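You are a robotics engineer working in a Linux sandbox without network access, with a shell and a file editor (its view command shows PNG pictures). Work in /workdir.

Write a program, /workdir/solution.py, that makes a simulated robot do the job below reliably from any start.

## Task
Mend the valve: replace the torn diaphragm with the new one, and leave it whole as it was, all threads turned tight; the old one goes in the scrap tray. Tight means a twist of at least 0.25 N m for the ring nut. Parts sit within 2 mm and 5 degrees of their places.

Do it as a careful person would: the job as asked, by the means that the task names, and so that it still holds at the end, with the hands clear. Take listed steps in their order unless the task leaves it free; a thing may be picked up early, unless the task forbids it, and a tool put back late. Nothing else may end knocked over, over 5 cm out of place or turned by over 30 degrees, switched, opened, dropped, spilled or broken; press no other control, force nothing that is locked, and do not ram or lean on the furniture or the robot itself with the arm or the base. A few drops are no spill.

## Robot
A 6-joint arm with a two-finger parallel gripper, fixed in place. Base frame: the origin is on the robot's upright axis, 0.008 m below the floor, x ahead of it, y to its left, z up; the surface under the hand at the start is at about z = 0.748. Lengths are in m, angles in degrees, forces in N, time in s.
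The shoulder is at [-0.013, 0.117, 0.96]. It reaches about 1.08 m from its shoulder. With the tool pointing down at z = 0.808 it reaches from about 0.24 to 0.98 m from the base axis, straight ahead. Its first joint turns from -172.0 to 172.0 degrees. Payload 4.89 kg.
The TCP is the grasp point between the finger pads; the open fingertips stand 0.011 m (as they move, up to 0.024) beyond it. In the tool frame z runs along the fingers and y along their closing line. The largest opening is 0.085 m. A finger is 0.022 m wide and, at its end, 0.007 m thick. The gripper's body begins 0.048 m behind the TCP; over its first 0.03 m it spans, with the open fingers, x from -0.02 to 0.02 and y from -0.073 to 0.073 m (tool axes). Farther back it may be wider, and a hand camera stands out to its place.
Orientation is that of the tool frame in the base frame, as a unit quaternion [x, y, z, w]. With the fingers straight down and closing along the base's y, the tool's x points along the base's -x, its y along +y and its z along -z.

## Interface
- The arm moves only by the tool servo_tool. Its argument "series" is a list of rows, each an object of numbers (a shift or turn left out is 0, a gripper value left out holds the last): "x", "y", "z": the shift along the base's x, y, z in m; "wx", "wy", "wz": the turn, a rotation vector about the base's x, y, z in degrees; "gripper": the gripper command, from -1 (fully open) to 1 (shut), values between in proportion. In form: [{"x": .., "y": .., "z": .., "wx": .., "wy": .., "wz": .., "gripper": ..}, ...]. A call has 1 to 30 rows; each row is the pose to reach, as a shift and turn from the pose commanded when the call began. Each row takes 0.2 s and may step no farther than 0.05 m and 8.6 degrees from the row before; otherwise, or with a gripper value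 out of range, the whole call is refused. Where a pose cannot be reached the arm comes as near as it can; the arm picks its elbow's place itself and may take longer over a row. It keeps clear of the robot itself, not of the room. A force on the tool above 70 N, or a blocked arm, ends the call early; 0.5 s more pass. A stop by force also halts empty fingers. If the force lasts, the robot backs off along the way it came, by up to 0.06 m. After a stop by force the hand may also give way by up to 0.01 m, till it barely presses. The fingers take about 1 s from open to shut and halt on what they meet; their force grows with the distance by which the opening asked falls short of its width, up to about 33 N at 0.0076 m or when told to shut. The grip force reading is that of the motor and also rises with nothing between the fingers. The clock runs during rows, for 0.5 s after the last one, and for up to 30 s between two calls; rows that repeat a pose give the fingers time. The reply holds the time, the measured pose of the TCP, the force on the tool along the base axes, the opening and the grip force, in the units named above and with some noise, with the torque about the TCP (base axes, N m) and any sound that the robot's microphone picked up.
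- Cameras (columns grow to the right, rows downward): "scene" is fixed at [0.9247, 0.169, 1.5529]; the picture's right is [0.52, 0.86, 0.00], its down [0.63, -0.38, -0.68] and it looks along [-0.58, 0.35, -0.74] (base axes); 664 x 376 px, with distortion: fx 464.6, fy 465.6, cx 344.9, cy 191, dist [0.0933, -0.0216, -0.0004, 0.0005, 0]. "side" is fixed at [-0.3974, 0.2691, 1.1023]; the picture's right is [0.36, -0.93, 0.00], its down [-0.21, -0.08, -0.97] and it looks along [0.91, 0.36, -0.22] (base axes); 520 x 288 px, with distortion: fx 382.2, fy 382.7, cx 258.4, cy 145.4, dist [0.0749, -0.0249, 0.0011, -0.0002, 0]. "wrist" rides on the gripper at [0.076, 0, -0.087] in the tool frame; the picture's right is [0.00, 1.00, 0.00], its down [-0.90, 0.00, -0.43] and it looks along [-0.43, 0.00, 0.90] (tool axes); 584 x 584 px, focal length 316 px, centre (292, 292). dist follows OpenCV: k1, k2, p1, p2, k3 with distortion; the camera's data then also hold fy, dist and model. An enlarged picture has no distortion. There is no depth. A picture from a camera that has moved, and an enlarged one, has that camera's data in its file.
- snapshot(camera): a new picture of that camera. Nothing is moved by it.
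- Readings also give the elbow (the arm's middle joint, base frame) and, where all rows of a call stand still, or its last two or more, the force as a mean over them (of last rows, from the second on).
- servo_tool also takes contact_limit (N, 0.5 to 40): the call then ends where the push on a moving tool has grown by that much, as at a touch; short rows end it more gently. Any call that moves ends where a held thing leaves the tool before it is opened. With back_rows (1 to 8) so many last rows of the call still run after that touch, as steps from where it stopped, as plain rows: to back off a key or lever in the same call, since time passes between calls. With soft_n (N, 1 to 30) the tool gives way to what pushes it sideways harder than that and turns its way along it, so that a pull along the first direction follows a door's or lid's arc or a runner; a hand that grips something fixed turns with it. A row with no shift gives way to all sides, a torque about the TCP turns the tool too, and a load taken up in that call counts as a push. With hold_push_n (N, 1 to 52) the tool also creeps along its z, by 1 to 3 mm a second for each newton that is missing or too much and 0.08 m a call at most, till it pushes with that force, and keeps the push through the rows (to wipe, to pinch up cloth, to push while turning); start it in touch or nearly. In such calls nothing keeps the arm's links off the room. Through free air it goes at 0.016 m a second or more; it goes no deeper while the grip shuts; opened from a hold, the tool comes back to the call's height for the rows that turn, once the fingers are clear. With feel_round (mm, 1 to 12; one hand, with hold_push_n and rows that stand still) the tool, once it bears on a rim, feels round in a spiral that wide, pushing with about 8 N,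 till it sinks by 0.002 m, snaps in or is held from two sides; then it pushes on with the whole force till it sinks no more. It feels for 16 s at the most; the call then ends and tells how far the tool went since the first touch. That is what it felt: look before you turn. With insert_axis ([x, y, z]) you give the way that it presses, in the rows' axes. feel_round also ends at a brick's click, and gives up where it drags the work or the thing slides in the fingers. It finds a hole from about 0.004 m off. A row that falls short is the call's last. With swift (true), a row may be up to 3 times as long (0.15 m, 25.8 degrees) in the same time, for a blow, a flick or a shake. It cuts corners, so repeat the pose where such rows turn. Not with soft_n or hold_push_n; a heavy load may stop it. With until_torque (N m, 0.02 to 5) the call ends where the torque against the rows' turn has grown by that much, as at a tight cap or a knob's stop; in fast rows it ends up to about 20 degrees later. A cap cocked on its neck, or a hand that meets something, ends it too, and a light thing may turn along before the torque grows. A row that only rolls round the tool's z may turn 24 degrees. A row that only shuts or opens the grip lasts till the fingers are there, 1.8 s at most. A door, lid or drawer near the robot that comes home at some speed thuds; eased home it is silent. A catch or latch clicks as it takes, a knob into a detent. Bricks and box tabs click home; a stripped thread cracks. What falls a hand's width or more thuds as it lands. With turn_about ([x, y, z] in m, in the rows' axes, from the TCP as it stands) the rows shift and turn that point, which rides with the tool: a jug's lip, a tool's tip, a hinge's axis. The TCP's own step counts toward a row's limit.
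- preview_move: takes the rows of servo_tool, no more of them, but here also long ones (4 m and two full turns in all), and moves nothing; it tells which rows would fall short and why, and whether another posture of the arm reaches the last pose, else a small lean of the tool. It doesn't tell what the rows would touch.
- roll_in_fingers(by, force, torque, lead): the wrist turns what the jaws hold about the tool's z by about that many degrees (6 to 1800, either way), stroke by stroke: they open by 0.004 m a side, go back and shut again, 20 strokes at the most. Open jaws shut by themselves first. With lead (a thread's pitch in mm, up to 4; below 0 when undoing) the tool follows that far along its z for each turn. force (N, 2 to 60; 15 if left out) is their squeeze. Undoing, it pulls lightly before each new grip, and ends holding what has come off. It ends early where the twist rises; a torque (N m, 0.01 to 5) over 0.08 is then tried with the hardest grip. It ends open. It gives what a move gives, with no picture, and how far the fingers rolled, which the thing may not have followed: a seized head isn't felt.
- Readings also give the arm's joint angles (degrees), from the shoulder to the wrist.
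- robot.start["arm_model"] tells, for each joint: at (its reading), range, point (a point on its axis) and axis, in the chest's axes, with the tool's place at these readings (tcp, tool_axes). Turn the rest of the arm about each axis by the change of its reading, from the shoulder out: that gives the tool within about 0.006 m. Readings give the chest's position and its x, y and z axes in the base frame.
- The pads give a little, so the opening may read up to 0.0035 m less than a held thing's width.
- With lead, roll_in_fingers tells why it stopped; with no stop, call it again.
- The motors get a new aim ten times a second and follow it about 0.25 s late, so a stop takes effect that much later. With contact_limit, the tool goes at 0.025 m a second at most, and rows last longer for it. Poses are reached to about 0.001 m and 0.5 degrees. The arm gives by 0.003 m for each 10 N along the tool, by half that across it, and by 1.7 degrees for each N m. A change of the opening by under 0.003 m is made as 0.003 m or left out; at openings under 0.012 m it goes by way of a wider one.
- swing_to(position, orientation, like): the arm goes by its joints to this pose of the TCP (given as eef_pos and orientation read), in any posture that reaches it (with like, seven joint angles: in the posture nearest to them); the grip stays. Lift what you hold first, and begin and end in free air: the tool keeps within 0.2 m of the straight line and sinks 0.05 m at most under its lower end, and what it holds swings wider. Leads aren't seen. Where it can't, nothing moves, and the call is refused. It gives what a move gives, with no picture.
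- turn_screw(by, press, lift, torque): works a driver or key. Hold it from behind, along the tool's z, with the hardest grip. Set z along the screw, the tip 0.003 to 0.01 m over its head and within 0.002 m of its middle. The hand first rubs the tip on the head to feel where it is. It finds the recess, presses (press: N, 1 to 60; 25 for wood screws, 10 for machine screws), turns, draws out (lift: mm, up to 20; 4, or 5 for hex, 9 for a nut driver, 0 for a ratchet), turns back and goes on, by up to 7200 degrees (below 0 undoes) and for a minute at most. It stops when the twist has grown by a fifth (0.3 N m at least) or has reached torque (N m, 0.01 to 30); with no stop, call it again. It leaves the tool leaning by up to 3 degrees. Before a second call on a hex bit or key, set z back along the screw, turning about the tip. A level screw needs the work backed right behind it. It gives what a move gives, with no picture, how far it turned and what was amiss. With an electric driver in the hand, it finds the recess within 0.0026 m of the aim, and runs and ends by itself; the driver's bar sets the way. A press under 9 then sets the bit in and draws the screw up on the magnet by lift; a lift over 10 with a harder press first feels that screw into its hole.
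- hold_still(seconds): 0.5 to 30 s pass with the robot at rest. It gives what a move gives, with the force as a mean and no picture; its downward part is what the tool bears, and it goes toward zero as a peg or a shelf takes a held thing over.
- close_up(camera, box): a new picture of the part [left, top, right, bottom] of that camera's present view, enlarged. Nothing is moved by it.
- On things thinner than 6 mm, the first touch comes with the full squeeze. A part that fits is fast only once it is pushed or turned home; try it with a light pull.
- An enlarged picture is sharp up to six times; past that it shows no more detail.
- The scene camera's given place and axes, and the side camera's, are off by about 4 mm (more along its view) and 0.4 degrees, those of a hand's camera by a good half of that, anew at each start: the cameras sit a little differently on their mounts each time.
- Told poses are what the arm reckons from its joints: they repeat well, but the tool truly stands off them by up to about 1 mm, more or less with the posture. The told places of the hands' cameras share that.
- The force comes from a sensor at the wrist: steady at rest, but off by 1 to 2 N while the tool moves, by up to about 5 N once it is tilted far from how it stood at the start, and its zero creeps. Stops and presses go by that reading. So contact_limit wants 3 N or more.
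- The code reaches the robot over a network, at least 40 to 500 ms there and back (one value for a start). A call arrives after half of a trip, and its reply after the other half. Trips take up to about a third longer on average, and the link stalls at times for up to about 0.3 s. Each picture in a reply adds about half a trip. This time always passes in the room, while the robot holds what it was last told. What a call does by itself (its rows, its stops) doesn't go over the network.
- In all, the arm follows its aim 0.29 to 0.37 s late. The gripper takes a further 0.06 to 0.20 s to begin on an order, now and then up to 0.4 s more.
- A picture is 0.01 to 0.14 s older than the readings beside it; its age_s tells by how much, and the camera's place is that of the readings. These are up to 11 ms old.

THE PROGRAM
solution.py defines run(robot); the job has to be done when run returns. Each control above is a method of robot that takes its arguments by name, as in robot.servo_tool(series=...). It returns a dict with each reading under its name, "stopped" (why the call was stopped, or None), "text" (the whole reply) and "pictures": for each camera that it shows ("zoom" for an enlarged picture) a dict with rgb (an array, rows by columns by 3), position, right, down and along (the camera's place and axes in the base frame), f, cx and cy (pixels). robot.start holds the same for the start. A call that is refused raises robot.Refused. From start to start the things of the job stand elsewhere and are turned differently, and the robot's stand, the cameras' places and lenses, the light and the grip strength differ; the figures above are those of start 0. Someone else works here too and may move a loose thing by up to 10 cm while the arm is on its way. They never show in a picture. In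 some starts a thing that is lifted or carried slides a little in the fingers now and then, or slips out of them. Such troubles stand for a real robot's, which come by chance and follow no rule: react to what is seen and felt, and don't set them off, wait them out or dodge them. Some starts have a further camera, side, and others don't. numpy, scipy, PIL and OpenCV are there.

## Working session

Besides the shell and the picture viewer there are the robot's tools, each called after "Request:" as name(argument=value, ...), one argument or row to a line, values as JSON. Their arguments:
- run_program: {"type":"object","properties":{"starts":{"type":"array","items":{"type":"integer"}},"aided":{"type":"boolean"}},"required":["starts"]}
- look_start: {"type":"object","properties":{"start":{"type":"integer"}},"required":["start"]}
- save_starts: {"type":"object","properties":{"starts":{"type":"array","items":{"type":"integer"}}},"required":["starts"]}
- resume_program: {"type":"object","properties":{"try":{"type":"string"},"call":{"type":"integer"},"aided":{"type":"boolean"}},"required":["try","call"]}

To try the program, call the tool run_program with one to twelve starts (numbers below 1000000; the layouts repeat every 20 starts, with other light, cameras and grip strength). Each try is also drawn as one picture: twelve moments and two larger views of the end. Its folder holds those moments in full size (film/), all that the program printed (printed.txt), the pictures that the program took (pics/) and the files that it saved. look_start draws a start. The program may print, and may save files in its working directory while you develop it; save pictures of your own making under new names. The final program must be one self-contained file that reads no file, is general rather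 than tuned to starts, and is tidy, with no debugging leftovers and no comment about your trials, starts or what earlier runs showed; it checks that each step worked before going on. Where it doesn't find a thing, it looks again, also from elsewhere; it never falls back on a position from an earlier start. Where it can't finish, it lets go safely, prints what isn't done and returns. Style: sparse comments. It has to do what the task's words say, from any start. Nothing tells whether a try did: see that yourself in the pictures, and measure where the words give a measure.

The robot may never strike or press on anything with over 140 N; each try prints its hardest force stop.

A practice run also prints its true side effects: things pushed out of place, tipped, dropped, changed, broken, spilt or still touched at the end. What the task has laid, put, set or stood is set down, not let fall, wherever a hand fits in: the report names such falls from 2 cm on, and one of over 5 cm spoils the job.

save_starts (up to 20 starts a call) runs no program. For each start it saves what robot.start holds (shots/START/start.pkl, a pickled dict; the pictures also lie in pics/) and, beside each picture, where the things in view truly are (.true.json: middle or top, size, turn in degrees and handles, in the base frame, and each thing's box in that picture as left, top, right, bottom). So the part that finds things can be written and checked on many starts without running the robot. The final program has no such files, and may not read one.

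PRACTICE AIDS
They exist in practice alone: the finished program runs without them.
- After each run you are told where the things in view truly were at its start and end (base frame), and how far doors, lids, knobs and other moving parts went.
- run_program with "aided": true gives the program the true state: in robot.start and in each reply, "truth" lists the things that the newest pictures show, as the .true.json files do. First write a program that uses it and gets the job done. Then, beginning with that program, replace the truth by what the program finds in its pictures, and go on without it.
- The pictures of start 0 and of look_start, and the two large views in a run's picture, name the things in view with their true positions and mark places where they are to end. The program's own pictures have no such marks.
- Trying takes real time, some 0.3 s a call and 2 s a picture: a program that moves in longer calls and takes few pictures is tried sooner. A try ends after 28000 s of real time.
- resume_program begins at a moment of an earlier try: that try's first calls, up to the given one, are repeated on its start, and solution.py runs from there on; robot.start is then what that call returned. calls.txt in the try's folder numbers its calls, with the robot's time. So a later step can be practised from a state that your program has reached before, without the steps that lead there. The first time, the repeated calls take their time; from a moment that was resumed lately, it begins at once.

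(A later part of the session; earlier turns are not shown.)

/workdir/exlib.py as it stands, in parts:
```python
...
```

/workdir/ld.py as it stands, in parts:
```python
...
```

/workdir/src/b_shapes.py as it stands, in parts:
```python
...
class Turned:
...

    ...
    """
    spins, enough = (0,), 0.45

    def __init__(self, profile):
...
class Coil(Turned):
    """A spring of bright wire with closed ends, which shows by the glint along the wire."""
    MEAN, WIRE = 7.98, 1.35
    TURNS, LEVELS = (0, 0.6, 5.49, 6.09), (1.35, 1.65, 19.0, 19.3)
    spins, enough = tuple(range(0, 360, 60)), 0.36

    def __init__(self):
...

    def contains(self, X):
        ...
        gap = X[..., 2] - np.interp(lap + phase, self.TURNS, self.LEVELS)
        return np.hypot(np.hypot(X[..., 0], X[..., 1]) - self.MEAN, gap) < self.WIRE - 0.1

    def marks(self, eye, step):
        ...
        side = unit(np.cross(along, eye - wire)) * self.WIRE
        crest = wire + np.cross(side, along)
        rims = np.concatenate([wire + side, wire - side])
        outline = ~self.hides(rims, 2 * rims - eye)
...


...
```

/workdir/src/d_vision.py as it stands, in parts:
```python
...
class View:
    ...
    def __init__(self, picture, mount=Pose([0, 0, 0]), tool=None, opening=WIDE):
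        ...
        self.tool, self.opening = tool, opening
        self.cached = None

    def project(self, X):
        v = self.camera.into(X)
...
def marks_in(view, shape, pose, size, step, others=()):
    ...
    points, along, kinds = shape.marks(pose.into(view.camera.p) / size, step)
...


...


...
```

View /workdir/tmp/m.png

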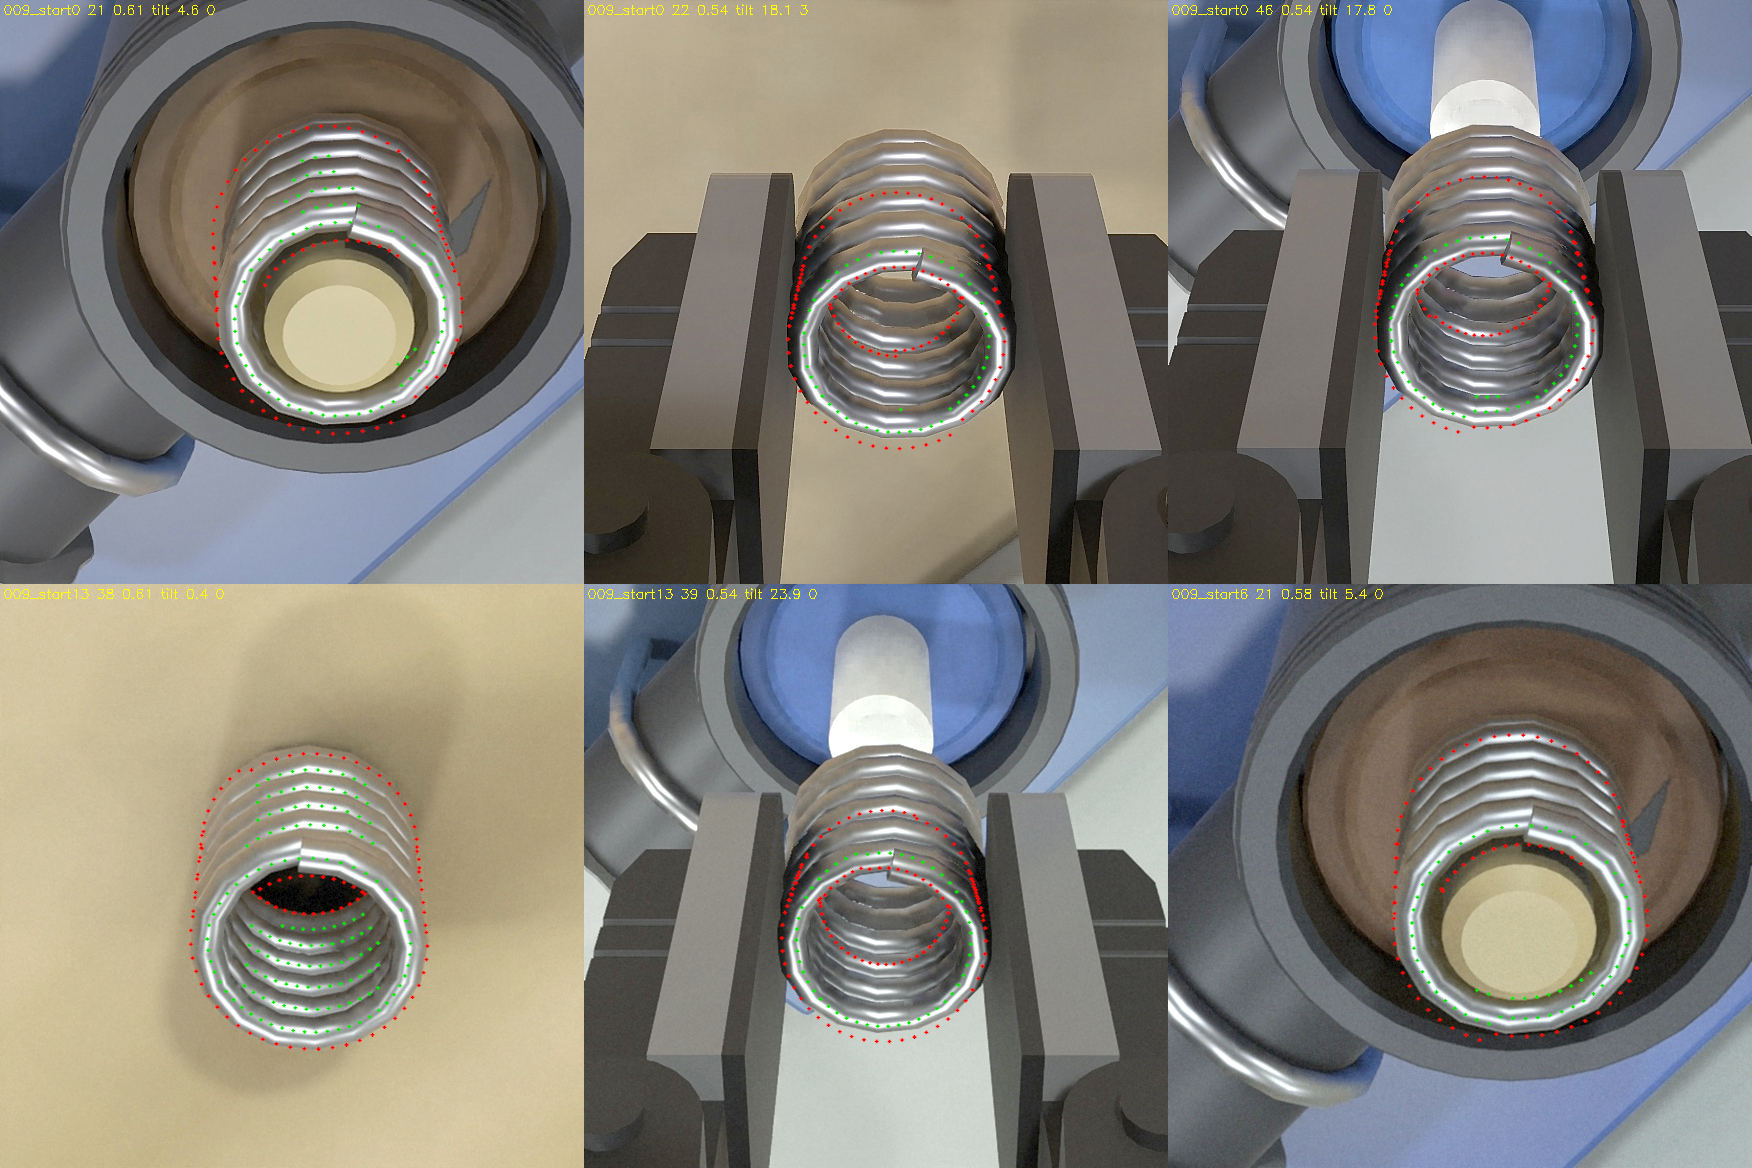

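```bash
cd /workdir && python - <<'E'
s=open('src/b_shapes.py').read()
s=s.replace("    spins, enough = (0,), 0.45\n","    spins, enough, usual = (0,), 0.45, 100\n")
s=s.replace("    spins, enough = tuple(range(0, 360, 60)), 0.36\n","    spins, enough, usual = tuple(range(0, 360, 60)), 0.36, 300\n")
s=s.replace("< self.WIRE - 0.1","< self.CORE")
s=s.replace("MEAN, WIRE = 7.98, 1.35","MEAN, WIRE, CORE, SHEEN = 7.98, 1.35, 1.0, 0.6")
s=s.replace("crest = wire + np.cross(side, along)\n","crest = wire + np.cross(side, along) + UP * self.SHEEN * unit(eye)[2]\n")
open('src/b_shapes.py','w').write(s)
s=open('src/d_vision.py').read()
s=s.replace("max(len(hits), 100)","max(len(hits), shape.usual)")
s=s.replace("min(1, lines.sum() / 35)","min(1, 3 * lines.sum() / shape.usual)")
s=s.replace("""        self.cached = None

""","""        self.squash, self.cached = 0.0, None

""",1)
s=s.replace("""along @ pose.R.T
    seen = view.shows(points)
""","""along @ pose.R.T
    if view.squash:
        flatten = view.squash * np.outer(view.tool.R[:, 1], view.tool.R[:, 1])
        points, along = points - (points - pose.p) @ flatten, along - along @ flatten
    seen = view.shows(points)
""")
open('src/d_vision.py','w').write(s)
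E
cat > t2.py <<'E'
from vt import *
import sys
from multiprocessing import Pool
cv2.setNumThreads(1)
jobs=[]
for f in sorted(glob.glob('keep/v/*.pkl')):
    R=recs(f)
    for k,d in R.items():
        if d['name']=='valve spring':
            if d['tag']=='hand': jobs.append((f,k,[d]))
            elif R[k-1]['name']=='valve spring' and R[k-1]['tag']=='fit': jobs.append((f,k,[R[k-1],d]))
def one(a):
    (f,k,ds),par=a
    for n,v in par.items(): setattr(Coil,n,v)
    d=ds[-1];vs=[rview(x) for x in ds];s=d['size'];c=np.array(d['truth']['centre']);sh=SPRING
    if d['tag']=='hand':
        T=vs[0].tool;R0=T.R@np.diag([1,-1,-1])
        poses=[Pose(c,R0@turn(LEFT*t)@turn(UP*sp))*Pose(-UP*sh.height*s/2) for t in range(-24,25,6) for sp in sh.spins]
        fit=best_fit(vs,sh,s,poses,grid(0.01, 0.001)[:, [0, 2, 1]] @ T.R.T,roth(d),gripped=True)
    else:
        poses=[Pose(c,turn(UP*sp))*Pose(-UP*sh.height*s/2) for sp in sh.spins]
        f1=best_fit(vs[:1],sh,s,poses,grid(.012,.00124),roth(d))
        depths = np.outer(np.arange(-0.015, 0.015, 0.0007), unit(c - vs[0].camera.p))
        fit=best_fit(vs,sh,s,[f1.pose*Pose([0,0,0],turn(UP*sp)) for sp in sh.spins],depths,roth(d))
    return f[7:-4],k,d['tag'],fit.score,angle(fit.pose.z,UP)-d['truth']['tilt'],(fit.pose.out(UP*sh.height*s/2)-c)*1000,(marks_in(vs[-1],sh,fit.pose,s,1.,roth(d))[2]<=GLINT).sum()
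if __name__=='__main__':
  with Pool() as P:
    for p in sys.argv[2:]:
        par=dict(MEAN=7.98,WIRE=1.35,CORE=1.,SHEEN=.6,usual=300);par.update(eval('dict(%s)'%p))
        r=P.map(one,[(j,par) for j in jobs])
        if sys.argv[1]=='v':
            for x in r: print(*x[:3],'%.2f %.1f'%x[3:5],x[5].round(1),x[6])
        print(p,*['| %s sc %.3f min %.2f tilt %.1f max %.1f err %.2f max %.1f'%(t,np.mean([x[3] for x in q]),min(x[3] for x in q),np.mean([abs(x[4]) for x in q]),max(abs(x[4]) for x in q),np.mean([norm(x[5]) for x in q]),max(norm(x[5]) for x in q)) for t in('fit','hand') for q in [[x for x in r if x[2]==t]]])
E
nproc; export OMP_NUM_THREADS=1 OPENBLAS_NUM_THREADS=1; time python t2.py v ""
```

```text
2
008_start0 24 fit 0.00 1.5 [ 0.8 -0.3 -1.1] 0
008_start0 25 fit 0.00 0.0 [0. 0. 0.] 0
008_start0 26 fit 0.00 0.0 [0. 0. 0.] 0
008_start0 27 fit 0.00 0.0 [0. 0. 0.] 0
008_start0 28 fit 0.00 0.0 [0. 0. 0.] 0
008_start0 29 fit 0.00 0.0 [0. 0. 0.] 0
008_start0 30 fit 0.00 0.0 [0. 0. 0.] 0
008_start0 31 fit 0.00 0.0 [0. 0. 0.] 0
008_start0 32 fit 0.00 0.0 [0. 0. 0.] 0
008_start0 33 fit 0.00 0.0 [0. 0. 0.] 0
008_start0 34 fit 0.00 0.0 [0. 0. 0.] 0
008_start0 35 fit 0.00 0.0 [0. 0. 0.] 0
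008_start0 36 fit 0.00 0.0 [0. 0. 0.] 0
008_start0 37 fit 0.00 0.0 [0. 0. 0.] 0
008_start0 38 fit 0.00 0.0 [0. 0. 0.] 0
008_start0 39 fit 0.00 0.0 [0. 0. 0.] 0
008_start0 40 fit 0.00 0.0 [0. 0. 0.] 0
008_start0 41 fit 0.00 0.0 [0. 0. 0.] 0
008_start0 42 fit 0.00 0.0 [0. 0. 0.] 0
008_start0 43 fit 0.00 0.0 [0. 0. 0.] 0
008_start0 44 fit 0.00 0.0 [0. 0. 0.] 0
008_start0 45 fit 0.00 0.0 [0. 0. 0.] 0
008_start0 46 fit 0.00 0.0 [0. 0. 0.] 0
008_start0 47 fit 0.00 0.0 [0. 0. 0.] 0
008_start0 48 fit 0.00 0.0 [0. 0. 0.] 0
008_start0 49 fit 0.00 0.0 [0. 0. 0.] 0
008_start0 50 fit 0.00 0.0 [0. 0. 0.] 0
008_start0 51 fit 0.00 0.0 [0. 0. 0.] 0
008_start0 52 fit 0.00 0.0 [0. 0. 0.] 0
008_start0 53 fit 0.00 0.0 [0. 0. 0.] 0
008_start0 54 fit 0.00 0.0 [0. 0. 0.] 0
008_start0 55 fit 0.00 0.0 [0. 0. 0.] 0
008_start0 56 fit 0.00 0.0 [0. 0. 0.] 0
008_start0 57 fit 0.00 0.0 [0. 0. 0.] 0
008_start0 58 fit 0.00 0.0 [0. 0. 0.] 0
008_start0 59 fit 0.00 0.0 [0. 0. 0.] 0
008_start0 60 fit 0.00 0.0 [0. 0. 0.] 0
008_start0 61 fit 0.00 0.0 [0. 0. 0.] 0
008_start0 62 fit 0.00 0.0 [0. 0. 0.] 0
008_start0 63 fit 0.00 0.0 [0. 0. 0.] 0
008_start0 64 fit 0.00 0.0 [0. 0. 0.] 0
008_start0 65 fit 0.00 0.0 [0. 0. 0.] 0
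008_start0 66 fit 0.00 0.0 [0. 0. 0.] 0
008_start0 67 fit 0.00 0.0 [0. 0. 0.] 0
008_start0 68 fit 0.00 0.0 [0. 0. 0.] 0
008_start0 69 fit 0.00 0.0 [0. 0. 0.] 0
008_start0 70 fit 0.00 0.0 [0. 0. 0.] 0
008_start0 71 fit 0.00 0.0 [0. 0. 0.] 0
008_start0 72 fit 0.00 0.0 [0. 0. 0.] 0
008_start0 73 fit 0.00 0.0 [0. 0. 0.] 0
008_start0 74 fit 0.00 0.0 [0. 0. 0.] 0
008_start0 75 fit 0.00 0.0 [0. 0. 0.] 0
008_start0 76 fit 0.00 0.0 [0. 0. 0.] 0
008_start0 77 fit 0.00 0.0 [0. 0. 0.] 0
008_start0 78 fit 0.00 0.0 [0. 0. 0.] 0
008_start0 79 fit 0.00 0.0 [0. 0. 0.] 0
008_start0 80 fit 0.00 0.0 [0. 0. 0.] 0
008_start0 81 fit 0.00 0.0 [0. 0. 0.] 0
008_start0 82 fit 0.00 0.0 [0. 0. 0.] 0
008_start0 83 fit 0.00 0.0 [0. 0. 0.] 0
008_start0 84 fit 0.00 0.0 [0. 0. 0.] 0
008_start0 85 fit 0.00 0.0 [0. 0. 0.] 0
008_start0 86 fit 0.00 0.0 [0. 0. 0.] 0
008_start0 87 fit 0.00 0.0 [0. 0. 0.] 0
008_start0 88 fit 0.00 0.0 [0. 0. 0.] 0
008_start0 89 fit 0.00 0.0 [0. 0. 0.] 0
008_start0 90 fit 0.00 0.0 [ 0.3 -0.1  0.1] 270
008_start0 91 fit 0.00 1.8 [ 0.7 -0.3 -1.6] 9
008_start0 92 fit 0.00 0.0 [0. 0. 0.] 0
008_start0 93 fit 0.00 0.0 [0. 0. 0.] 0
008_start0 94 fit 0.00 0.0 [0. 0. 0.] 0
008_start0 95 fit 0.00 0.0 [0. 0. 0.] 0
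008_start0 96 fit 0.00 0.0 [0. 0. 0.] 0
008_start0 97 fit 0.00 0.0 [0. 0. 0.] 0
008_start0 98 fit 0.00 0.0 [0. 0. 0.] 0
008_start0 99 fit 0.00 0.0 [0. 0. 0.] 0
008_start0 100 fit 0.00 0.0 [0. 0. 0.] 0
008_start0 101 fit 0.00 0.0 [0. 0. 0.] 0
008_start0 102 fit 0.00 0.0 [0. 0. 0.] 0
008_start0 103 fit 0.00 0.0 [0. 0. 0.] 0
008_start0 104 fit 0.00 0.0 [0. 0. 0.] 0
008_start0 105 fit 0.00 0.0 [0. 0. 0.] 0
008_start0 106 fit 0.00 0.0 [0. 0. 0.] 0
008_start0 107 fit 0.00 0.0 [0. 0. 0.] 0
008_start0 108 fit 0.00 0.0 [0. 0. 0.] 0
008_start0 109 fit 0.00 0.0 [0. 0. 0.] 0
008_start0 110 fit 0.00 0.0 [0. 0. 0.] 0
008_start0 111 fit 0.00 0.0 [0. 0. 0.] 0
008_start0 112 fit 0.00 0.0 [0. 0. 0.] 0
008_start0 113 fit 0.00 0.0 [0. 0. 0.] 0
008_start0 114 fit 0.00 0.0 [0. 0. 0.] 0
008_start0 115 fit 0.00 0.0 [0. 0. 0.] 0
008_start0 116 fit 0.00 0.0 [0. 0. 0.] 0
008_start0 117 fit 0.00 0.0 [0. 0. 0.] 0
008_start0 118 fit 0.00 0.0 [0. 0. 0.] 0
008_start0 119 fit 0.00 0.0 [0. 0. 0.] 0
008_start0 120 fit 0.00 0.0 [0. 0. 0.] 0
008_start0 121 fit 0.00 0.0 [0. 0. 0.] 0
008_start0 122 fit 0.00 0.0 [0. 0. 0.] 0
008_start0 123 fit 0.00 0.0 [0. 0. 0.] 0
008_start0 124 fit 0.00 0.0 [0. 0. 0.] 0
008_start0 125 fit 0.00 0.0 [0. 0. 0.] 0
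008_start0 126 fit 0.00 0.0 [0. 0. 0.] 0
008_start0 127 fit 0.00 0.0 [0. 0. 0.] 0
008_start0 128 fit 0.00 0.0 [0. 0. 0.] 0
008_start0 129 fit 0.00 0.0 [0. 0. 0.] 0
008_start0 130 fit 0.00 0.0 [0. 0. 0.] 0
008_start0 131 fit 0.00 0.0 [0. 0. 0.] 0
008_start0 132 fit 0.00 0.0 [0. 0. 0.] 0
008_start0 133 fit 0.00 0.0 [0. 0. 0.] 0
008_start0 134 fit 0.00 0.0 [0. 0. 0.] 0
008_start0 135 fit 0.00 0.0 [0. 0. 0.] 0
008_start0 136 fit 0.00 0.0 [0. 0. 0.] 0
008_start0 137 fit 0.00 0.0 [0. 0. 0.] 0
008_start0 138 fit 0.00 0.0 [0. 0. 0.] 0
008_start0 139 fit 0.00 0.0 [0. 0. 0.] 0
008_start0 140 fit 0.00 0.0 [0. 0. 0.] 0
008_start0 141 fit 0.00 0.0 [0. 0. 0.] 0
008_start0 142 fit 0.00 0.0 [0. 0. 0.] 0
008_start0 143 fit 0.00 0.0 [0. 0. 0.] 0
008_start0 144 fit 0.00 0.0 [0. 0. 0.] 0
008_start0 145 fit 0.00 0.0 [0. 0. 0.] 0
008_start0 146 fit 0.00 0.0 [0. 0. 0.] 0
008_start0 147 fit 0.00 0.0 [0. 0. 0.] 0
008_start0 148 fit 0.00 0.0 [0. 0. 0.] 0
008_start0 149 fit 0.00 0.0 [0. 0. 0.] 0
008_start0 150 fit 0.00 0.0 [0. 0. 0.] 0
008_start0 151 fit 0.00 0.0 [ 0.  0. -0.] 0
008_start0 152 fit 0.00 0.0 [0. 0. 0.] 0
008_start0 153 fit 0.00 0.0 [0. 0. 0.] 0
008_start0 154 fit 0.00 0.0 [0. 0. 0.] 0
008_start0 155 fit 0.00 0.0 [0. 0. 0.] 0
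008_start0 156 fit 0.00 0.0 [0. 0. 0.] 0
008_start0 157 fit 0.00 0.0 [-0.3  0.2 -0.1] 264
008_start0 158 fit 0.00 3.5 [ 0.8 -0.  -1.5] 0
008_start0 159 fit 0.00 0.0 [0. 0. 0.] 0
008_start0 160 fit 0.00 0.0 [0. 0. 0.] 0
008_start0 161 fit 0.00 0.0 [0. 0. 0.] 0
008_start0 162 fit 0.00 0.0 [0. 0. 0.] 0
008_start0 163 fit 0.00 0.0 [0. 0. 0.] 0
008_start0 164 fit 0.00 0.0 [0. 0. 0.] 0
008_start0 165 fit 0.00 0.0 [0. 0. 0.] 0
008_start0 166 fit 0.00 0.0 [0. 0. 0.] 0
008_start0 167 fit 0.00 0.0 [0. 0. 0.] 0
008_start0 168 fit 0.00 0.0 [0. 0. 0.] 0
008_start0 169 fit 0.00 0.0 [0. 0. 0.] 0
008_start0 170 fit 0.00 0.0 [0. 0. 0.] 0
008_start0 171 fit 0.00 0.0 [0. 0. 0.] 0
008_start0 172 fit 0.00 0.0 [0. 0. 0.] 0
008_start0 173 fit 0.00 0.0 [0. 0. 0.] 0
008_start0 174 fit 0.00 0.0 [0. 0. 0.] 0
008_start0 175 fit 0.00 0.0 [0. 0. 0.] 0
008_start0 176 fit 0.00 0.0 [0. 0. 0.] 0
008_start0 177 fit 0.00 0.0 [0. 0. 0.] 0
008_start0 178 fit 0.00 0.0 [0. 0. 0.] 0
008_start0 179 fit 0.00 0.0 [0. 0. 0.] 0
008_start0 180 fit 0.00 0.0 [0. 0. 0.] 0
008_start0 181 fit 0.00 0.0 [0. 0. 0.] 0
008_start0 182 fit 0.00 0.0 [0. 0. 0.] 0
008_start0 183 fit 0.00 0.0 [0. 0. 0.] 0
008_start0 184 fit 0.00 0.0 [0. 0. 0.] 0
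008_start0 185 fit 0.00 0.0 [0. 0. 0.] 0
008_start0 186 fit 0.00 0.0 [0. 0. 0.] 0
008_start0 187 fit 0.00 0.0 [0. 0. 0.] 0
008_start0 188 fit 0.00 0.0 [0. 0. 0.] 0
008_start0 189 fit 0.00 0.0 [0. 0. 0.] 0
008_start0 190 fit 0.00 0.0 [0. 0. 0.] 0
008_start0 191 fit 0.00 0.0 [ 0.  0. -0.] 0
008_start0 192 fit 0.00 0.0 [0. 0. 0.] 0
008_start0 193 fit 0.00 0.0 [0. 0. 0.] 0
008_start0 194 fit 0.00 0.0 [0. 0. 0.] 0
008_start0 195 fit 0.00 0.0 [0. 0. 0.] 0
008_start0 196 fit 0.00 0.0 [0. 0. 0.] 0
008_start0 197 fit 0.00 0.0 [0. 0. 0.] 0
008_start0 198 fit 0.00 0.0 [0. 0. 0.] 0
008_start0 199 fit 0.00 0.0 [0. 0. 0.] 0
008_start0 200 fit 0.00 0.0 [0. 0. 0.] 0
008_start0 201 fit 0.00 0.0 [0. 0. 0.] 0
008_start0 202 fit 0.00 0.0 [0. 0. 0.] 0
008_start0 203 fit 0.00 0.0 [0. 0. 0.] 0
008_start0 204 fit 0.00 0.0 [0. 0. 0.] 0
008_start0 205 fit 0.00 0.0 [0. 0. 0.] 0
008_start0 206 fit 0.00 0.0 [0. 0. 0.] 0
008_start0 207 fit 0.00 0.0 [0. 0. 0.] 0
008_start0 208 fit 0.00 0.0 [0. 0. 0.] 0
008_start0 209 fit 0.00 0.0 [0. 0. 0.] 0
008_start0 210 fit 0.00 0.0 [0. 0. 0.] 0
008_start0 211 fit 0.00 0.0 [0. 0. 0.] 0
008_start0 212 fit 0.00 0.0 [0. 0. 0.] 0
008_start0 213 fit 0.00 0.0 [0. 0. 0.] 0
008_start0 214 fit 0.00 0.0 [0. 0. 0.] 0
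008_start0 215 fit 0.00 0.0 [0. 0. 0.] 0
008_start0 216 fit 0.00 0.0 [0. 0. 0.] 0
008_start0 217 fit 0.00 0.0 [0. 0. 0.] 0
008_start0 218 fit 0.00 0.0 [0. 0. 0.] 0
008_start0 219 fit 0.00 0.0 [0. 0. 0.] 0
008_start0 220 fit 0.00 0.0 [0. 0. 0.] 0
008_start0 221 fit 0.00 0.0 [0. 0. 0.] 0
008_start0 222 fit 0.00 0.0 [0. 0. 0.] 0
008_start0 223 fit 0.00 0.0 [0. 0. 0.] 0
008_start13 27 fit 0.00 1.6 [ 3.  -0.7 -3.3] 0
008_start13 28 fit 0.00 0.0 [0. 0. 0.] 0
008_start13 29 fit 0.00 0.0 [0. 0. 0.] 0
008_start13 30 fit 0.00 0.0 [0. 0. 0.] 0
008_start13 31 fit 0.00 0.0 [0. 0. 0.] 0
008_start13 32 fit 0.00 0.0 [0. 0. 0.] 0
008_start13 33 fit 0.00 0.0 [0. 0. 0.] 0
008_start13 34 fit 0.00 0.0 [0. 0. 0.] 0
008_start13 35 fit 0.00 0.0 [0. 0. 0.] 0
008_start13 36 fit 0.00 0.0 [0. 0. 0.] 0
008_start13 37 fit 0.00 0.0 [0. 0. 0.] 0
008_start13 38 fit 0.00 0.0 [0. 0. 0.] 0
008_start13 39 fit 0.00 0.0 [0. 0. 0.] 0
008_start13 40 fit 0.00 0.0 [0. 0. 0.] 0
008_start13 41 fit 0.00 0.0 [0. 0. 0.] 0
008_start13 42 fit 0.00 0.0 [0. 0. 0.] 0
008_start13 43 fit 0.00 0.0 [0. 0. 0.] 0
008_start13 44 fit 0.00 0.0 [0. 0. 0.] 0
008_start13 45 fit 0.00 0.0 [0. 0. 0.] 0
008_start13 46 fit 0.00 0.0 [0. 0. 0.] 0
008_start13 47 fit 0.00 0.0 [0. 0. 0.] 0
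008_start13 48 fit 0.00 0.0 [0. 0. 0.] 0
008_start13 49 fit 0.00 0.0 [0. 0. 0.] 0
008_start13 50 fit 0.00 0.0 [0. 0. 0.] 0
008_start13 51 fit 0.00 0.0 [0. 0. 0.] 0
008_start13 52 fit 0.00 0.0 [0. 0. 0.] 0
008_start13 53 fit 0.00 0.0 [0. 0. 0.] 0
008_start13 54 fit 0.00 0.0 [0. 0. 0.] 0
008_start13 55 fit 0.00 0.0 [0. 0. 0.] 0
008_start13 56 fit 0.00 0.0 [0. 0. 0.] 0
008_start13 57 fit 0.00 0.0 [0. 0. 0.] 0
008_start13 58 fit 0.00 0.0 [0. 0. 0.] 0
008_start13 59 fit 0.00 0.0 [0. 0. 0.] 0
008_start13 60 fit 0.00 0.0 [0. 0. 0.] 0
008_start13 61 fit 0.00 0.0 [0. 0. 0.] 0
008_start13 62 fit 0.00 0.0 [0. 0. 0.] 0
008_start13 63 fit 0.00 0.0 [0. 0. 0.] 0
008_start13 64 fit 0.00 0.0 [0. 0. 0.] 0
008_start13 65 fit 0.00 0.0 [0. 0. 0.] 0
008_start13 66 fit 0.00 0.0 [0. 0. 0.] 0
008_start13 67 fit 0.00 0.0 [0. 0. 0.] 0
008_start13 68 fit 0.00 0.0 [0. 0. 0.] 0
008_start13 69 fit 0.00 0.0 [0. 0. 0.] 0
008_start13 70 fit 0.00 0.0 [0. 0. 0.] 0
008_start13 71 fit 0.00 0.0 [0. 0. 0.] 0
008_start13 72 fit 0.00 0.0 [0. 0. 0.] 0
008_start13 73 fit 0.00 0.0 [0. 0. 0.] 0
008_start13 74 fit 0.00 0.0 [0. 0. 0.] 0
008_start13 75 fit 0.00 0.0 [0. 0. 0.] 0
008_start13 76 fit 0.00 0.0 [0. 0. 0.] 0
008_start13 77 fit 0.00 0.0 [0. 0. 0.] 0
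008_start13 78 fit 0.00 0.0 [0. 0. 0.] 0
008_start13 79 fit 0.00 0.0 [0. 0. 0.] 0
008_start13 80 fit 0.00 0.0 [0. 0. 0.] 0
008_start13 81 fit 0.00 0.0 [0. 0. 0.] 0
008_start13 82 fit 0.00 0.0 [0. 0. 0.] 0
008_start13 83 fit 0.00 0.0 [0. 0. 0.] 0
008_start13 84 fit 0.00 0.0 [0. 0. 0.] 0
008_start13 85 fit 0.00 0.0 [0. 0. 0.] 0
008_start13 86 fit 0.00 0.0 [0. 0. 0.] 0
008_start13 87 fit 0.00 0.0 [0. 0. 0.] 0
008_start13 88 fit 0.00 0.0 [0. 0. 0.] 0
008_start13 89 fit 0.00 0.0 [0. 0. 0.] 0
008_start13 90 fit 0.00 0.0 [ 0.9  0.6 -0.3] 280
008_start13 91 fit 0.00 2.5 [ 2.3 -0.4 -1.7] 0
008_start13 92 fit 0.00 0.0 [0. 0. 0.] 0
008_start13 93 fit 0.00 0.0 [0. 0. 0.] 0
008_start13 94 fit 0.00 0.0 [0. 0. 0.] 0
008_start13 95 fit 0.00 0.0 [0. 0. 0.] 0
008_start13 96 fit 0.00 0.0 [0. 0. 0.] 0
008_start13 97 fit 0.00 0.0 [0. 0. 0.] 0
008_start13 98 fit 0.00 0.0 [0. 0. 0.] 0
008_start13 99 fit 0.00 0.0 [0. 0. 0.] 0
008_start13 100 fit 0.00 0.0 [0. 0. 0.] 0
008_start13 101 fit 0.00 0.0 [0. 0. 0.] 0
008_start13 102 fit 0.00 0.0 [0. 0. 0.] 0
008_start13 103 fit 0.00 0.0 [0. 0. 0.] 0
008_start13 104 fit 0.00 0.0 [0. 0. 0.] 0
008_start13 105 fit 0.00 0.0 [0. 0. 0.] 0
008_start13 106 fit 0.00 0.0 [0. 0. 0.] 0
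008_start13 107 fit 0.00 0.0 [0. 0. 0.] 0
008_start13 108 fit 0.00 0.0 [0. 0. 0.] 0
008_start13 109 fit 0.00 0.0 [0. 0. 0.] 0
008_start13 110 fit 0.00 0.0 [0. 0. 0.] 0
008_start13 111 fit 0.00 0.0 [0. 0. 0.] 0
008_start13 112 fit 0.00 0.0 [0. 0. 0.] 0
008_start13 113 fit 0.00 0.0 [0. 0. 0.] 0
008_start13 114 fit 0.00 0.0 [0. 0. 0.] 0
008_start13 115 fit 0.00 0.0 [0. 0. 0.] 0
008_start13 116 fit 0.00 0.0 [0. 0. 0.] 0
008_start13 117 fit 0.00 0.0 [0. 0. 0.] 0
008_start13 118 fit 0.00 0.0 [0. 0. 0.] 0
008_start13 119 fit 0.00 0.0 [0. 0. 0.] 0
008_start13 120 fit 0.00 0.0 [0. 0. 0.] 0
008_start13 121 fit 0.00 0.0 [0. 0. 0.] 0
008_start13 122 fit 0.00 0.0 [0. 0. 0.] 0
008_start13 123 fit 0.00 0.0 [0. 0. 0.] 0
008_start13 124 fit 0.00 0.0 [0. 0. 0.] 0
008_start13 125 fit 0.00 0.0 [0. 0. 0.] 0
008_start13 126 fit 0.00 0.0 [0. 0. 0.] 0
008_start13 127 fit 0.00 0.0 [0. 0. 0.] 0
008_start13 128 fit 0.00 0.0 [0. 0. 0.] 0
008_start13 129 fit 0.00 0.0 [0. 0. 0.] 0
008_start13 130 fit 0.00 0.0 [0. 0. 0.] 0
008_start13 131 fit 0.00 0.0 [ 0.  0. -0.] 0
008_start13 132 fit 0.00 0.0 [0. 0. 0.] 0
008_start13 133 fit 0.00 0.0 [0. 0. 0.] 0
008_start13 134 fit 0.00 0.0 [0. 0. 0.] 0
008_start13 135 fit 0.00 0.0 [0. 0. 0.] 0
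008_start13 136 fit 0.00 0.0 [0. 0. 0.] 0
008_start13 137 fit 0.00 0.0 [0. 0. 0.] 0
008_start13 138 fit 0.00 0.0 [0. 0. 0.] 0
008_start13 139 fit 0.00 0.0 [0. 0. 0.] 0
008_start13 140 fit 0.00 0.0 [0. 0. 0.] 0
008_start13 141 fit 0.00 0.0 [0. 0. 0.] 0
008_start13 142 fit 0.00 0.0 [0. 0. 0.] 0
008_start13 143 fit 0.00 0.0 [0. 0. 0.] 0
008_start13 144 fit 0.00 0.0 [0. 0. 0.] 0
008_start13 145 fit 0.00 0.0 [0. 0. 0.] 0
008_start13 146 fit 0.00 0.0 [0. 0. 0.] 0
008_start13 147 fit 0.00 0.0 [0. 0. 0.] 0
008_start13 148 fit 0.00 0.0 [0. 0. 0.] 0
008_start13 149 fit 0.00 0.0 [0. 0. 0.] 0
008_start13 150 fit 0.00 0.0 [0. 0. 0.] 0
008_start13 151 fit 0.00 0.0 [0. 0. 0.] 0
008_start13 152 fit 0.00 0.0 [0. 0. 0.] 0
008_start13 153 fit 0.00 0.0 [0. 0. 0.] 0
008_start13 154 fit 0.00 0.0 [ 0.3  0.2 -0.1] 283
008_start13 155 fit 0.00 3.9 [ 1.8 -0.  -0.8] 2
008_start13 156 fit 0.00 0.0 [0. 0. 0.] 0
008_start13 157 fit 0.00 0.0 [0. 0. 0.] 0
008_start13 158 fit 0.00 0.0 [0. 0. 0.] 0
008_start13 159 fit 0.00 0.0 [0. 0. 0.] 0
008_start13 160 fit 0.00 0.0 [0. 0. 0.] 0
008_start13 161 fit 0.00 0.0 [0. 0. 0.] 0
008_start13 162 fit 0.00 0.0 [0. 0. 0.] 0
008_start13 163 fit 0.00 0.0 [ 0.  0. -0.] 0
008_start13 164 fit 0.00 0.0 [0. 0. 0.] 0
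008_start13 165 fit 0.00 0.0 [0. 0. 0.] 0
008_start13 166 fit 0.00 0.0 [0. 0. 0.] 0
008_start13 167 fit 0.00 0.0 [0. 0. 0.] 0
008_start13 168 fit 0.00 0.0 [0. 0. 0.] 0
008_start13 169 fit 0.00 0.0 [0. 0. 0.] 0
008_start13 170 fit 0.00 0.0 [0. 0. 0.] 0
008_start13 171 fit 0.00 0.0 [0. 0. 0.] 0
008_start13 172 fit 0.00 0.0 [0. 0. 0.] 0
008_start13 173 fit 0.00 0.0 [0. 0. 0.] 0
008_start13 174 fit 0.00 0.0 [0. 0. 0.] 0
008_start13 175 fit 0.00 0.0 [0. 0. 0.] 0
008_start13 176 fit 0.00 0.0 [0. 0. 0.] 0
008_start13 177 fit 0.00 0.0 [0. 0. 0.] 0
008_start13 178 fit 0.00 0.0 [0. 0. 0.] 0
008_start13 179 fit 0.00 0.0 [0. 0. 0.] 0
008_start13 180 fit 0.00 0.0 [0. 0. 0.] 0
008_start13 181 fit 0.00 0.0 [0. 0. 0.] 0
008_start13 182 fit 0.00 0.0 [0. 0. 0.] 0
008_start13 183 fit 0.00 0.0 [0. 0. 0.] 0
008_start13 184 fit 0.00 0.0 [0. 0. 0.] 0
008_start13 185 fit 0.00 0.0 [0. 0. 0.] 0
008_start13 186 fit 0.00 0.0 [0. 0. 0.] 0
008_start13 187 fit 0.00 0.0 [0. 0. 0.] 0
008_start13 188 fit 0.00 0.0 [0. 0. 0.] 0
008_start13 189 fit 0.00 0.0 [0. 0. 0.] 0
008_start13 190 fit 0.00 0.0 [0. 0. 0.] 0
008_start13 191 fit 0.00 0.0 [0. 0. 0.] 0
008_start13 192 fit 0.00 0.0 [0. 0. 0.] 0
008_start13 193 fit 0.00 0.0 [0. 0. 0.] 0
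008_start13 194 fit 0.00 0.0 [0. 0. 0.] 0
008_start13 195 fit 0.00 0.0 [0. 0. 0.] 0
008_start13 196 fit 0.00 0.0 [0. 0. 0.] 0
008_start13 197 fit 0.00 0.0 [0. 0. 0.] 0
008_start13 198 fit 0.00 0.0 [0. 0. 0.] 0
008_start13 199 fit 0.00 0.0 [0. 0. 0.] 0
008_start13 200 fit 0.00 0.0 [0. 0. 0.] 0
008_start13 201 fit 0.00 0.0 [0. 0. 0.] 0
008_start13 202 fit 0.00 0.0 [0. 0. 0.] 0
008_start13 203 fit 0.00 0.0 [0. 0. 0.] 0
008_start13 204 fit 0.00 0.0 [0. 0. 0.] 0
008_start13 205 fit 0.00 0.0 [0. 0. 0.] 0
008_start13 206 fit 0.00 0.0 [0. 0. 0.] 0
008_start13 207 fit 0.00 0.0 [0. 0. 0.] 0
008_start13 208 fit 0.00 0.0 [0. 0. 0.] 0
008_start13 209 fit 0.00 0.0 [0. 0. 0.] 0
008_start13 210 fit 0.00 0.0 [0. 0. 0.] 0
008_start13 211 fit 0.00 0.0 [0. 0. 0.] 0
008_start13 212 fit 0.00 0.0 [0. 0. 0.] 0
008_start13 213 fit 0.00 0.0 [0. 0. 0.] 0
008_start13 214 fit 0.00 0.0 [0. 0. 0.] 0
008_start13 215 fit 0.00 0.0 [0. 0. 0.] 0
008_start13 216 fit 0.00 0.0 [0. 0. 0.] 0
008_start13 217 fit 0.00 0.0 [0. 0. 0.] 0
008_start6 24 fit 0.00 4.8 [1.  0.1 0.9] 0
008_start6 25 fit 0.00 0.0 [0. 0. 0.] 0
008_start6 26 fit 0.00 0.0 [0. 0. 0.] 0
008_start6 27 fit 0.00 0.0 [0. 0. 0.] 0
008_start6 28 fit 0.00 0.0 [0. 0. 0.] 0
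008_start6 29 fit 0.00 0.0 [0. 0. 0.] 0
008_start6 30 fit 0.00 0.0 [0. 0. 0.] 0
008_start6 31 fit 0.00 0.0 [0. 0. 0.] 0
008_start6 32 fit 0.00 0.0 [0. 0. 0.] 0
008_start6 33 fit 0.00 0.0 [0. 0. 0.] 0
008_start6 34 fit 0.00 0.0 [0. 0. 0.] 0
008_start6 35 fit 0.00 0.0 [0. 0. 0.] 0
008_start6 36 fit 0.00 0.0 [0. 0. 0.] 0
008_start6 37 fit 0.00 0.0 [0. 0. 0.] 0
008_start6 38 fit 0.00 0.0 [0. 0. 0.] 0
008_start6 39 fit 0.00 0.0 [0. 0. 0.] 0
008_start6 40 fit 0.00 0.0 [0. 0. 0.] 0
008_start6 41 fit 0.00 0.0 [0. 0. 0.] 0
008_start6 42 fit 0.00 0.0 [0. 0. 0.] 0
008_start6 43 fit 0.00 0.0 [0. 0. 0.] 0
008_start6 44 fit 0.00 0.0 [0. 0. 0.] 0
008_start6 45 fit 0.00 0.0 [0. 0. 0.] 0
008_start6 46 fit 0.00 0.0 [0. 0. 0.] 0
008_start6 47 fit 0.00 0.0 [0. 0. 0.] 0
008_start6 48 fit 0.00 0.0 [0. 0. 0.] 0
008_start6 49 fit 0.00 0.0 [0. 0. 0.] 0
008_start6 50 fit 0.00 0.0 [0. 0. 0.] 0
008_start6 51 fit 0.00 0.0 [0. 0. 0.] 0
008_start6 52 fit 0.00 0.0 [0. 0. 0.] 0
008_start6 53 fit 0.00 0.0 [0. 0. 0.] 0
008_start6 54 fit 0.00 0.0 [0. 0. 0.] 0
008_start6 55 fit 0.00 0.0 [0. 0. 0.] 0
008_start6 56 fit 0.00 0.0 [0. 0. 0.] 0
008_start6 57 fit 0.00 0.0 [0. 0. 0.] 0
008_start6 58 fit 0.00 0.0 [0. 0. 0.] 0
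008_start6 59 fit 0.00 0.0 [0. 0. 0.] 0
008_start6 60 fit 0.00 0.0 [0. 0. 0.] 0
008_start6 61 fit 0.00 0.0 [0. 0. 0.] 0
008_start6 62 fit 0.00 0.0 [0. 0. 0.] 0
008_start6 63 fit 0.00 0.0 [0. 0. 0.] 0
008_start6 64 fit 0.00 0.0 [0. 0. 0.] 0
008_start6 65 fit 0.00 0.0 [0. 0. 0.] 0
008_start6 66 fit 0.00 0.0 [0. 0. 0.] 0
008_start6 67 fit 0.00 0.0 [0. 0. 0.] 0
008_start6 68 fit 0.00 0.0 [0. 0. 0.] 0
008_start6 69 fit 0.00 0.0 [0. 0. 0.] 0
008_start6 70 fit 0.00 0.0 [0. 0. 0.] 0
008_start6 71 fit 0.00 0.0 [0. 0. 0.] 0
008_start6 72 fit 0.00 0.0 [0. 0. 0.] 0
008_start6 73 fit 0.00 0.0 [0. 0. 0.] 0
008_start6 74 fit 0.00 0.0 [0. 0. 0.] 0
008_start6 75 fit 0.00 0.0 [0. 0. 0.] 0
008_start6 76 fit 0.00 0.0 [0. 0. 0.] 0
008_start6 77 fit 0.00 0.0 [0. 0. 0.] 0
008_start6 78 fit 0.00 0.0 [0. 0. 0.] 0
008_start6 79 fit 0.00 0.0 [0. 0. 0.] 0
008_start6 80 fit 0.00 0.0 [ 0.  0. -0.] 0
008_start6 81 fit 0.00 0.0 [0. 0. 0.] 0
008_start6 82 fit 0.00 0.0 [0. 0. 0.] 0
008_start6 83 fit 0.00 0.0 [0. 0. 0.] 0
008_start6 84 fit 0.00 0.0 [0. 0. 0.] 0
008_start6 85 fit 0.00 0.0 [0. 0. 0.] 0
008_start6 86 fit 0.00 0.0 [0. 0. 0.] 0
008_start6 87 fit 0.00 0.0 [0. 0. 0.] 0
008_start6 88 fit 0.00 0.0 [0. 0. 0.] 0
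008_start6 89 fit 0.00 0.0 [ 0.9  0.5 -0.3] 230
008_start6 90 fit 0.00 5.7 [1.1 0.2 1. ] 0
008_start6 91 fit 0.00 0.0 [0. 0. 0.] 0
008_start6 92 fit 0.00 0.0 [0. 0. 0.] 0
008_start6 93 fit 0.00 0.0 [0. 0. 0.] 0
008_start6 94 fit 0.00 0.0 [0. 0. 0.] 0
008_start6 95 fit 0.00 0.0 [0. 0. 0.] 0
008_start6 96 fit 0.00 0.0 [0. 0. 0.] 0
008_start6 97 fit 0.00 0.0 [0. 0. 0.] 0
008_start6 98 fit 0.00 0.0 [0. 0. 0.] 0
008_start6 99 fit 0.00 0.0 [0. 0. 0.] 0
008_start6 100 fit 0.00 0.0 [0. 0. 0.] 0
008_start6 101 fit 0.00 0.0 [0. 0. 0.] 0
008_start6 102 fit 0.00 0.0 [0. 0. 0.] 0
008_start6 103 fit 0.00 0.0 [0. 0. 0.] 0
008_start6 104 fit 0.00 0.0 [0. 0. 0.] 0
008_start6 105 fit 0.00 0.0 [0. 0. 0.] 0
008_start6 106 fit 0.00 0.0 [0. 0. 0.] 0
008_start6 107 fit 0.00 0.0 [0. 0. 0.] 0
008_start6 108 fit 0.00 0.0 [0. 0. 0.] 0
008_start6 109 fit 0.00 0.0 [0. 0. 0.] 0
008_start6 110 fit 0.00 0.0 [0. 0. 0.] 0
008_start6 111 fit 0.00 0.0 [0. 0. 0.] 0
008_start6 112 fit 0.00 0.0 [0. 0. 0.] 0
008_start6 113 fit 0.00 0.0 [0. 0. 0.] 0
008_start6 114 fit 0.00 0.0 [0. 0. 0.] 0
008_start6 115 fit 0.00 0.0 [0. 0. 0.] 0
008_start6 116 fit 0.00 0.0 [0. 0. 0.] 0
008_start6 117 fit 0.00 0.0 [0. 0. 0.] 0
008_start6 118 fit 0.00 0.0 [0. 0. 0.] 0
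008_start6 119 fit 0.00 0.0 [0. 0. 0.] 0
008_start6 120 fit 0.00 0.0 [0. 0. 0.] 0
008_start6 121 fit 0.00 0.0 [0. 0. 0.] 0
008_start6 122 fit 0.00 0.0 [0. 0. 0.] 0
008_start6 123 fit 0.00 0.0 [0. 0. 0.] 0
008_start6 124 fit 0.00 0.0 [0. 0. 0.] 0
008_start6 125 fit 0.00 0.0 [0. 0. 0.] 0
008_start6 126 fit 0.00 0.0 [0. 0. 0.] 0
008_start6 127 fit 0.00 0.0 [0. 0. 0.] 0
008_start6 128 fit 0.00 0.0 [0. 0. 0.] 0
008_start6 129 fit 0.00 0.0 [0. 0. 0.] 0
008_start6 130 fit 0.00 0.0 [0. 0. 0.] 0
008_start6 131 fit 0.00 0.0 [0. 0. 0.] 0
008_start6 132 fit 0.00 0.0 [0. 0. 0.] 0
008_start6 133 fit 0.00 0.0 [0. 0. 0.] 0
008_start6 134 fit 0.00 0.0 [0. 0. 0.] 0
008_start6 135 fit 0.00 0.0 [0. 0. 0.] 0
008_start6 136 fit 0.00 0.0 [0. 0. 0.] 0
008_start6 137 fit 0.00 0.0 [0. 0. 0.] 0
008_start6 138 fit 0.00 0.0 [0. 0. 0.] 0
008_start6 139 fit 0.00 0.0 [0. 0. 0.] 0
008_start6 140 fit 0.00 0.0 [0. 0. 0.] 0
008_start6 141 fit 0.00 0.0 [0. 0. 0.] 0
008_start6 142 fit 0.00 0.0 [0. 0. 0.] 0
008_start6 143 fit 0.00 0.0 [0. 0. 0.] 0
008_start6 144 fit 0.00 0.0 [0. 0. 0.] 0
008_start6 145 fit 0.00 0.0 [0. 0. 0.] 0
008_start6 146 fit 0.00 0.0 [0. 0. 0.] 0
008_start6 147 fit 0.00 0.0 [0. 0. 0.] 0
008_start6 148 fit 0.00 0.0 [0. 0. 0.] 0
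008_start6 149 fit 0.00 0.0 [0. 0. 0.] 0
008_start6 150 fit 0.00 0.0 [0. 0. 0.] 0
008_start6 151 fit 0.00 0.0 [0. 0. 0.] 0
008_start6 152 fit 0.00 0.0 [0. 0. 0.] 0
008_start6 153 fit 0.00 0.0 [0. 0. 0.] 0
008_start6 154 fit 0.00 0.0 [0. 0. 0.] 0
008_start6 155 fit 0.00 0.0 [ 0.3  0.2 -0.1] 232
008_start6 156 fit 0.00 5.4 [1.  0.2 0.6] 0
008_start6 157 fit 0.00 0.0 [0. 0. 0.] 0
008_start6 158 fit 0.00 0.0 [0. 0. 0.] 0
008_start6 159 fit 0.00 0.0 [0. 0. 0.] 0
008_start6 160 fit 0.00 0.0 [0. 0. 0.] 0
008_start6 161 fit 0.00 0.0 [0. 0. 0.] 0
008_start6 162 fit 0.00 0.0 [0. 0. 0.] 0
008_start6 163 fit 0.00 0.0 [0. 0. 0.] 0
008_start6 164 fit 0.00 0.0 [0. 0. 0.] 0
008_start6 165 fit 0.00 0.0 [0. 0. 0.] 0
008_start6 166 fit 0.00 0.0 [0. 0. 0.] 0
008_start6 167 fit 0.00 0.0 [0. 0. 0.] 0
008_start6 168 fit 0.00 0.0 [0. 0. 0.] 0
008_start6 169 fit 0.00 0.0 [0. 0. 0.] 0
008_start6 170 fit 0.00 0.0 [0. 0. 0.] 0
008_start6 171 fit 0.00 0.0 [0. 0. 0.] 0
008_start6 172 fit 0.00 0.0 [0. 0. 0.] 0
008_start6 173 fit 0.00 0.0 [0. 0. 0.] 0
008_start6 174 fit 0.00 0.0 [0. 0. 0.] 0
008_start6 175 fit 0.00 0.0 [0. 0. 0.] 0
008_start6 176 fit 0.00 0.0 [0. 0. 0.] 0
008_start6 177 fit 0.00 0.0 [0. 0. 0.] 0
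008_start6 178 fit 0.00 0.0 [0. 0. 0.] 0
008_start6 179 fit 0.00 0.0 [0. 0. 0.] 0
008_start6 180 fit 0.00 0.0 [0. 0. 0.] 0
008_start6 181 fit 0.00 0.0 [0. 0. 0.] 0
008_start6 182 fit 0.00 0.0 [0. 0. 0.] 0
008_start6 183 fit 0.00 0.0 [0. 0. 0.] 0
008_start6 184 fit 0.00 0.0 [0. 0. 0.] 0
008_start6 185 fit 0.00 0.0 [0. 0. 0.] 0
008_start6 186 fit 0.00 0.0 [0. 0. 0.] 0
008_start6 187 fit 0.00 0.0 [0. 0. 0.] 0
008_start6 188 fit 0.00 0.0 [0. 0. 0.] 0
008_start6 189 fit 0.00 0.0 [0. 0. 0.] 0
008_start6 190 fit 0.00 0.0 [0. 0. 0.] 0
008_start6 191 fit 0.00 0.0 [0. 0. 0.] 0
008_start6 192 fit 0.00 0.0 [0. 0. 0.] 0
008_start6 193 fit 0.00 0.0 [0. 0. 0.] 0
008_start6 194 fit 0.00 0.0 [0. 0. 0.] 0
008_start6 195 fit 0.00 0.0 [0. 0. 0.] 0
008_start6 196 fit 0.00 0.0 [0. 0. 0.] 0
008_start6 197 fit 0.00 0.0 [0. 0. 0.] 0
008_start6 198 fit 0.00 0.0 [0. 0. 0.] 0
008_start6 199 fit 0.00 0.0 [0. 0. 0.] 0
008_start6 200 fit 0.00 0.0 [0. 0. 0.] 0
008_start6 201 fit 0.00 0.0 [0. 0. 0.] 0
008_start6 202 fit 0.00 0.0 [0. 0. 0.] 0
008_start6 203 fit 0.00 0.0 [0. 0. 0.] 0
008_start6 204 fit 0.00 0.0 [0. 0. 0.] 0
008_start6 205 fit 0.00 0.0 [0. 0. 0.] 0
008_start6 206 fit 0.00 0.0 [0. 0. 0.] 0
008_start6 207 fit 0.00 0.0 [0. 0. 0.] 0
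008_start6 208 fit 0.00 0.0 [0. 0. 0.] 0
008_start6 209 fit 0.00 0.0 [0. 0. 0.] 0
008_start6 210 fit 0.00 0.0 [0. 0. 0.] 0
008_start6 211 fit 0.00 0.0 [0. 0. 0.] 0
008_start6 212 fit 0.00 0.0 [0. 0. 0.] 0
008_start6 213 fit 0.00 0.0 [0. 0. 0.] 0
008_start6 214 fit 0.00 0.0 [0. 0. 0.] 0
008_start6 215 fit 0.00 0.0 [0. 0. 0.] 0
008_start6 216 fit 0.00 0.0 [0. 0. 0.] 0
008_start6 217 fit 0.00 0.0 [0. 0. 0.] 0
008_start6 218 fit 0.00 0.0 [0. 0. 0.] 0
008_start6 219 fit 0.00 0.0 [0. 0. 0.] 0
008_start6 220 fit 0.00 0.0 [0. 0. 0.] 0
009_start0 21 fit 0.40 1.2 [0.1 0.1 0.8] 209
009_start0 22 hand 0.53 23.1 [ 6.8  6.9 -7. ] 286
009_start0 45 fit 0.49 0.4 [-0.7  0.5  1.4] 275
009_start0 46 hand 0.49 25.0 [ 6.5  6.5 -8. ] 262
009_start0 47 hand 0.46 12.3 [ 1.4  1.5 -5. ] 420
009_start0 49 fit 0.47 0.2 [-0.2  0.3  1. ] 276
009_start0 50 hand 0.59 27.5 [ 6.   5.8 -5.8] 313
009_start0 51 hand 0.47 -24.5 [1.  1.1 4.1] 277
009_start0 53 fit 0.47 0.8 [-0.3  0.8  0.9] 283
009_start0 54 hand 0.52 23.9 [ 6.   6.3 -6.1] 270
009_start0 55 hand 0.42 8.4 [ 1.2  1.4 -6.8] 368
009_start13 25 fit 0.38 1.1 [0.4 0.3 0.8] 218
009_start13 26 hand 0.47 4.6 [  4.5   7.4 -10.3] 331
009_start13 38 fit 0.52 0.3 [0.3 0.2 0.3] 284
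009_start13 39 hand 0.49 11.8 [ 2.8  2.4 -3.9] 434
009_start13 40 hand 0.43 4.6 [  1.5   1.5 -12.6] 319
009_start13 42 fit 0.48 0.4 [0.  0.3 0.5] 283
009_start13 43 hand 0.48 11.6 [ 3.1  2.5 -3.9] 438
009_start13 44 hand 0.45 -0.4 [1.2 0.3 1.4] 302
009_start13 46 fit 0.47 0.5 [-0.  -0.2  0.8] 283
009_start13 47 hand 0.47 11.4 [ 4.3  4.2 -6.2] 436
009_start13 48 hand 0.42 5.4 [  1.4   1.5 -13.4] 325
009_start3 25 fit 0.41 0.7 [ 0.2 -0.9 -1.1] 209
009_start3 26 hand 0.54 5.4 [ 5.6  4.5 -9.3] 384
009_start3 28 fit 0.49 0.3 [-0.7 -1.4 -0.4] 283
009_start6 21 fit 0.37 3.9 [1.  0.3 0.5] 191
009_start6 22 hand 0.44 16.8 [0.7 0.1 4.2] 248
 | fit sc 0.008 min 0.00 tilt 0.1 max 5.7 err 0.06 max 4.6 | hand sc 0.478 min 0.42 tilt 13.5 max 27.5 err 8.68 max 13.5
real	2m56.828s
user	5m23.141s
sys	0m20.220s
```

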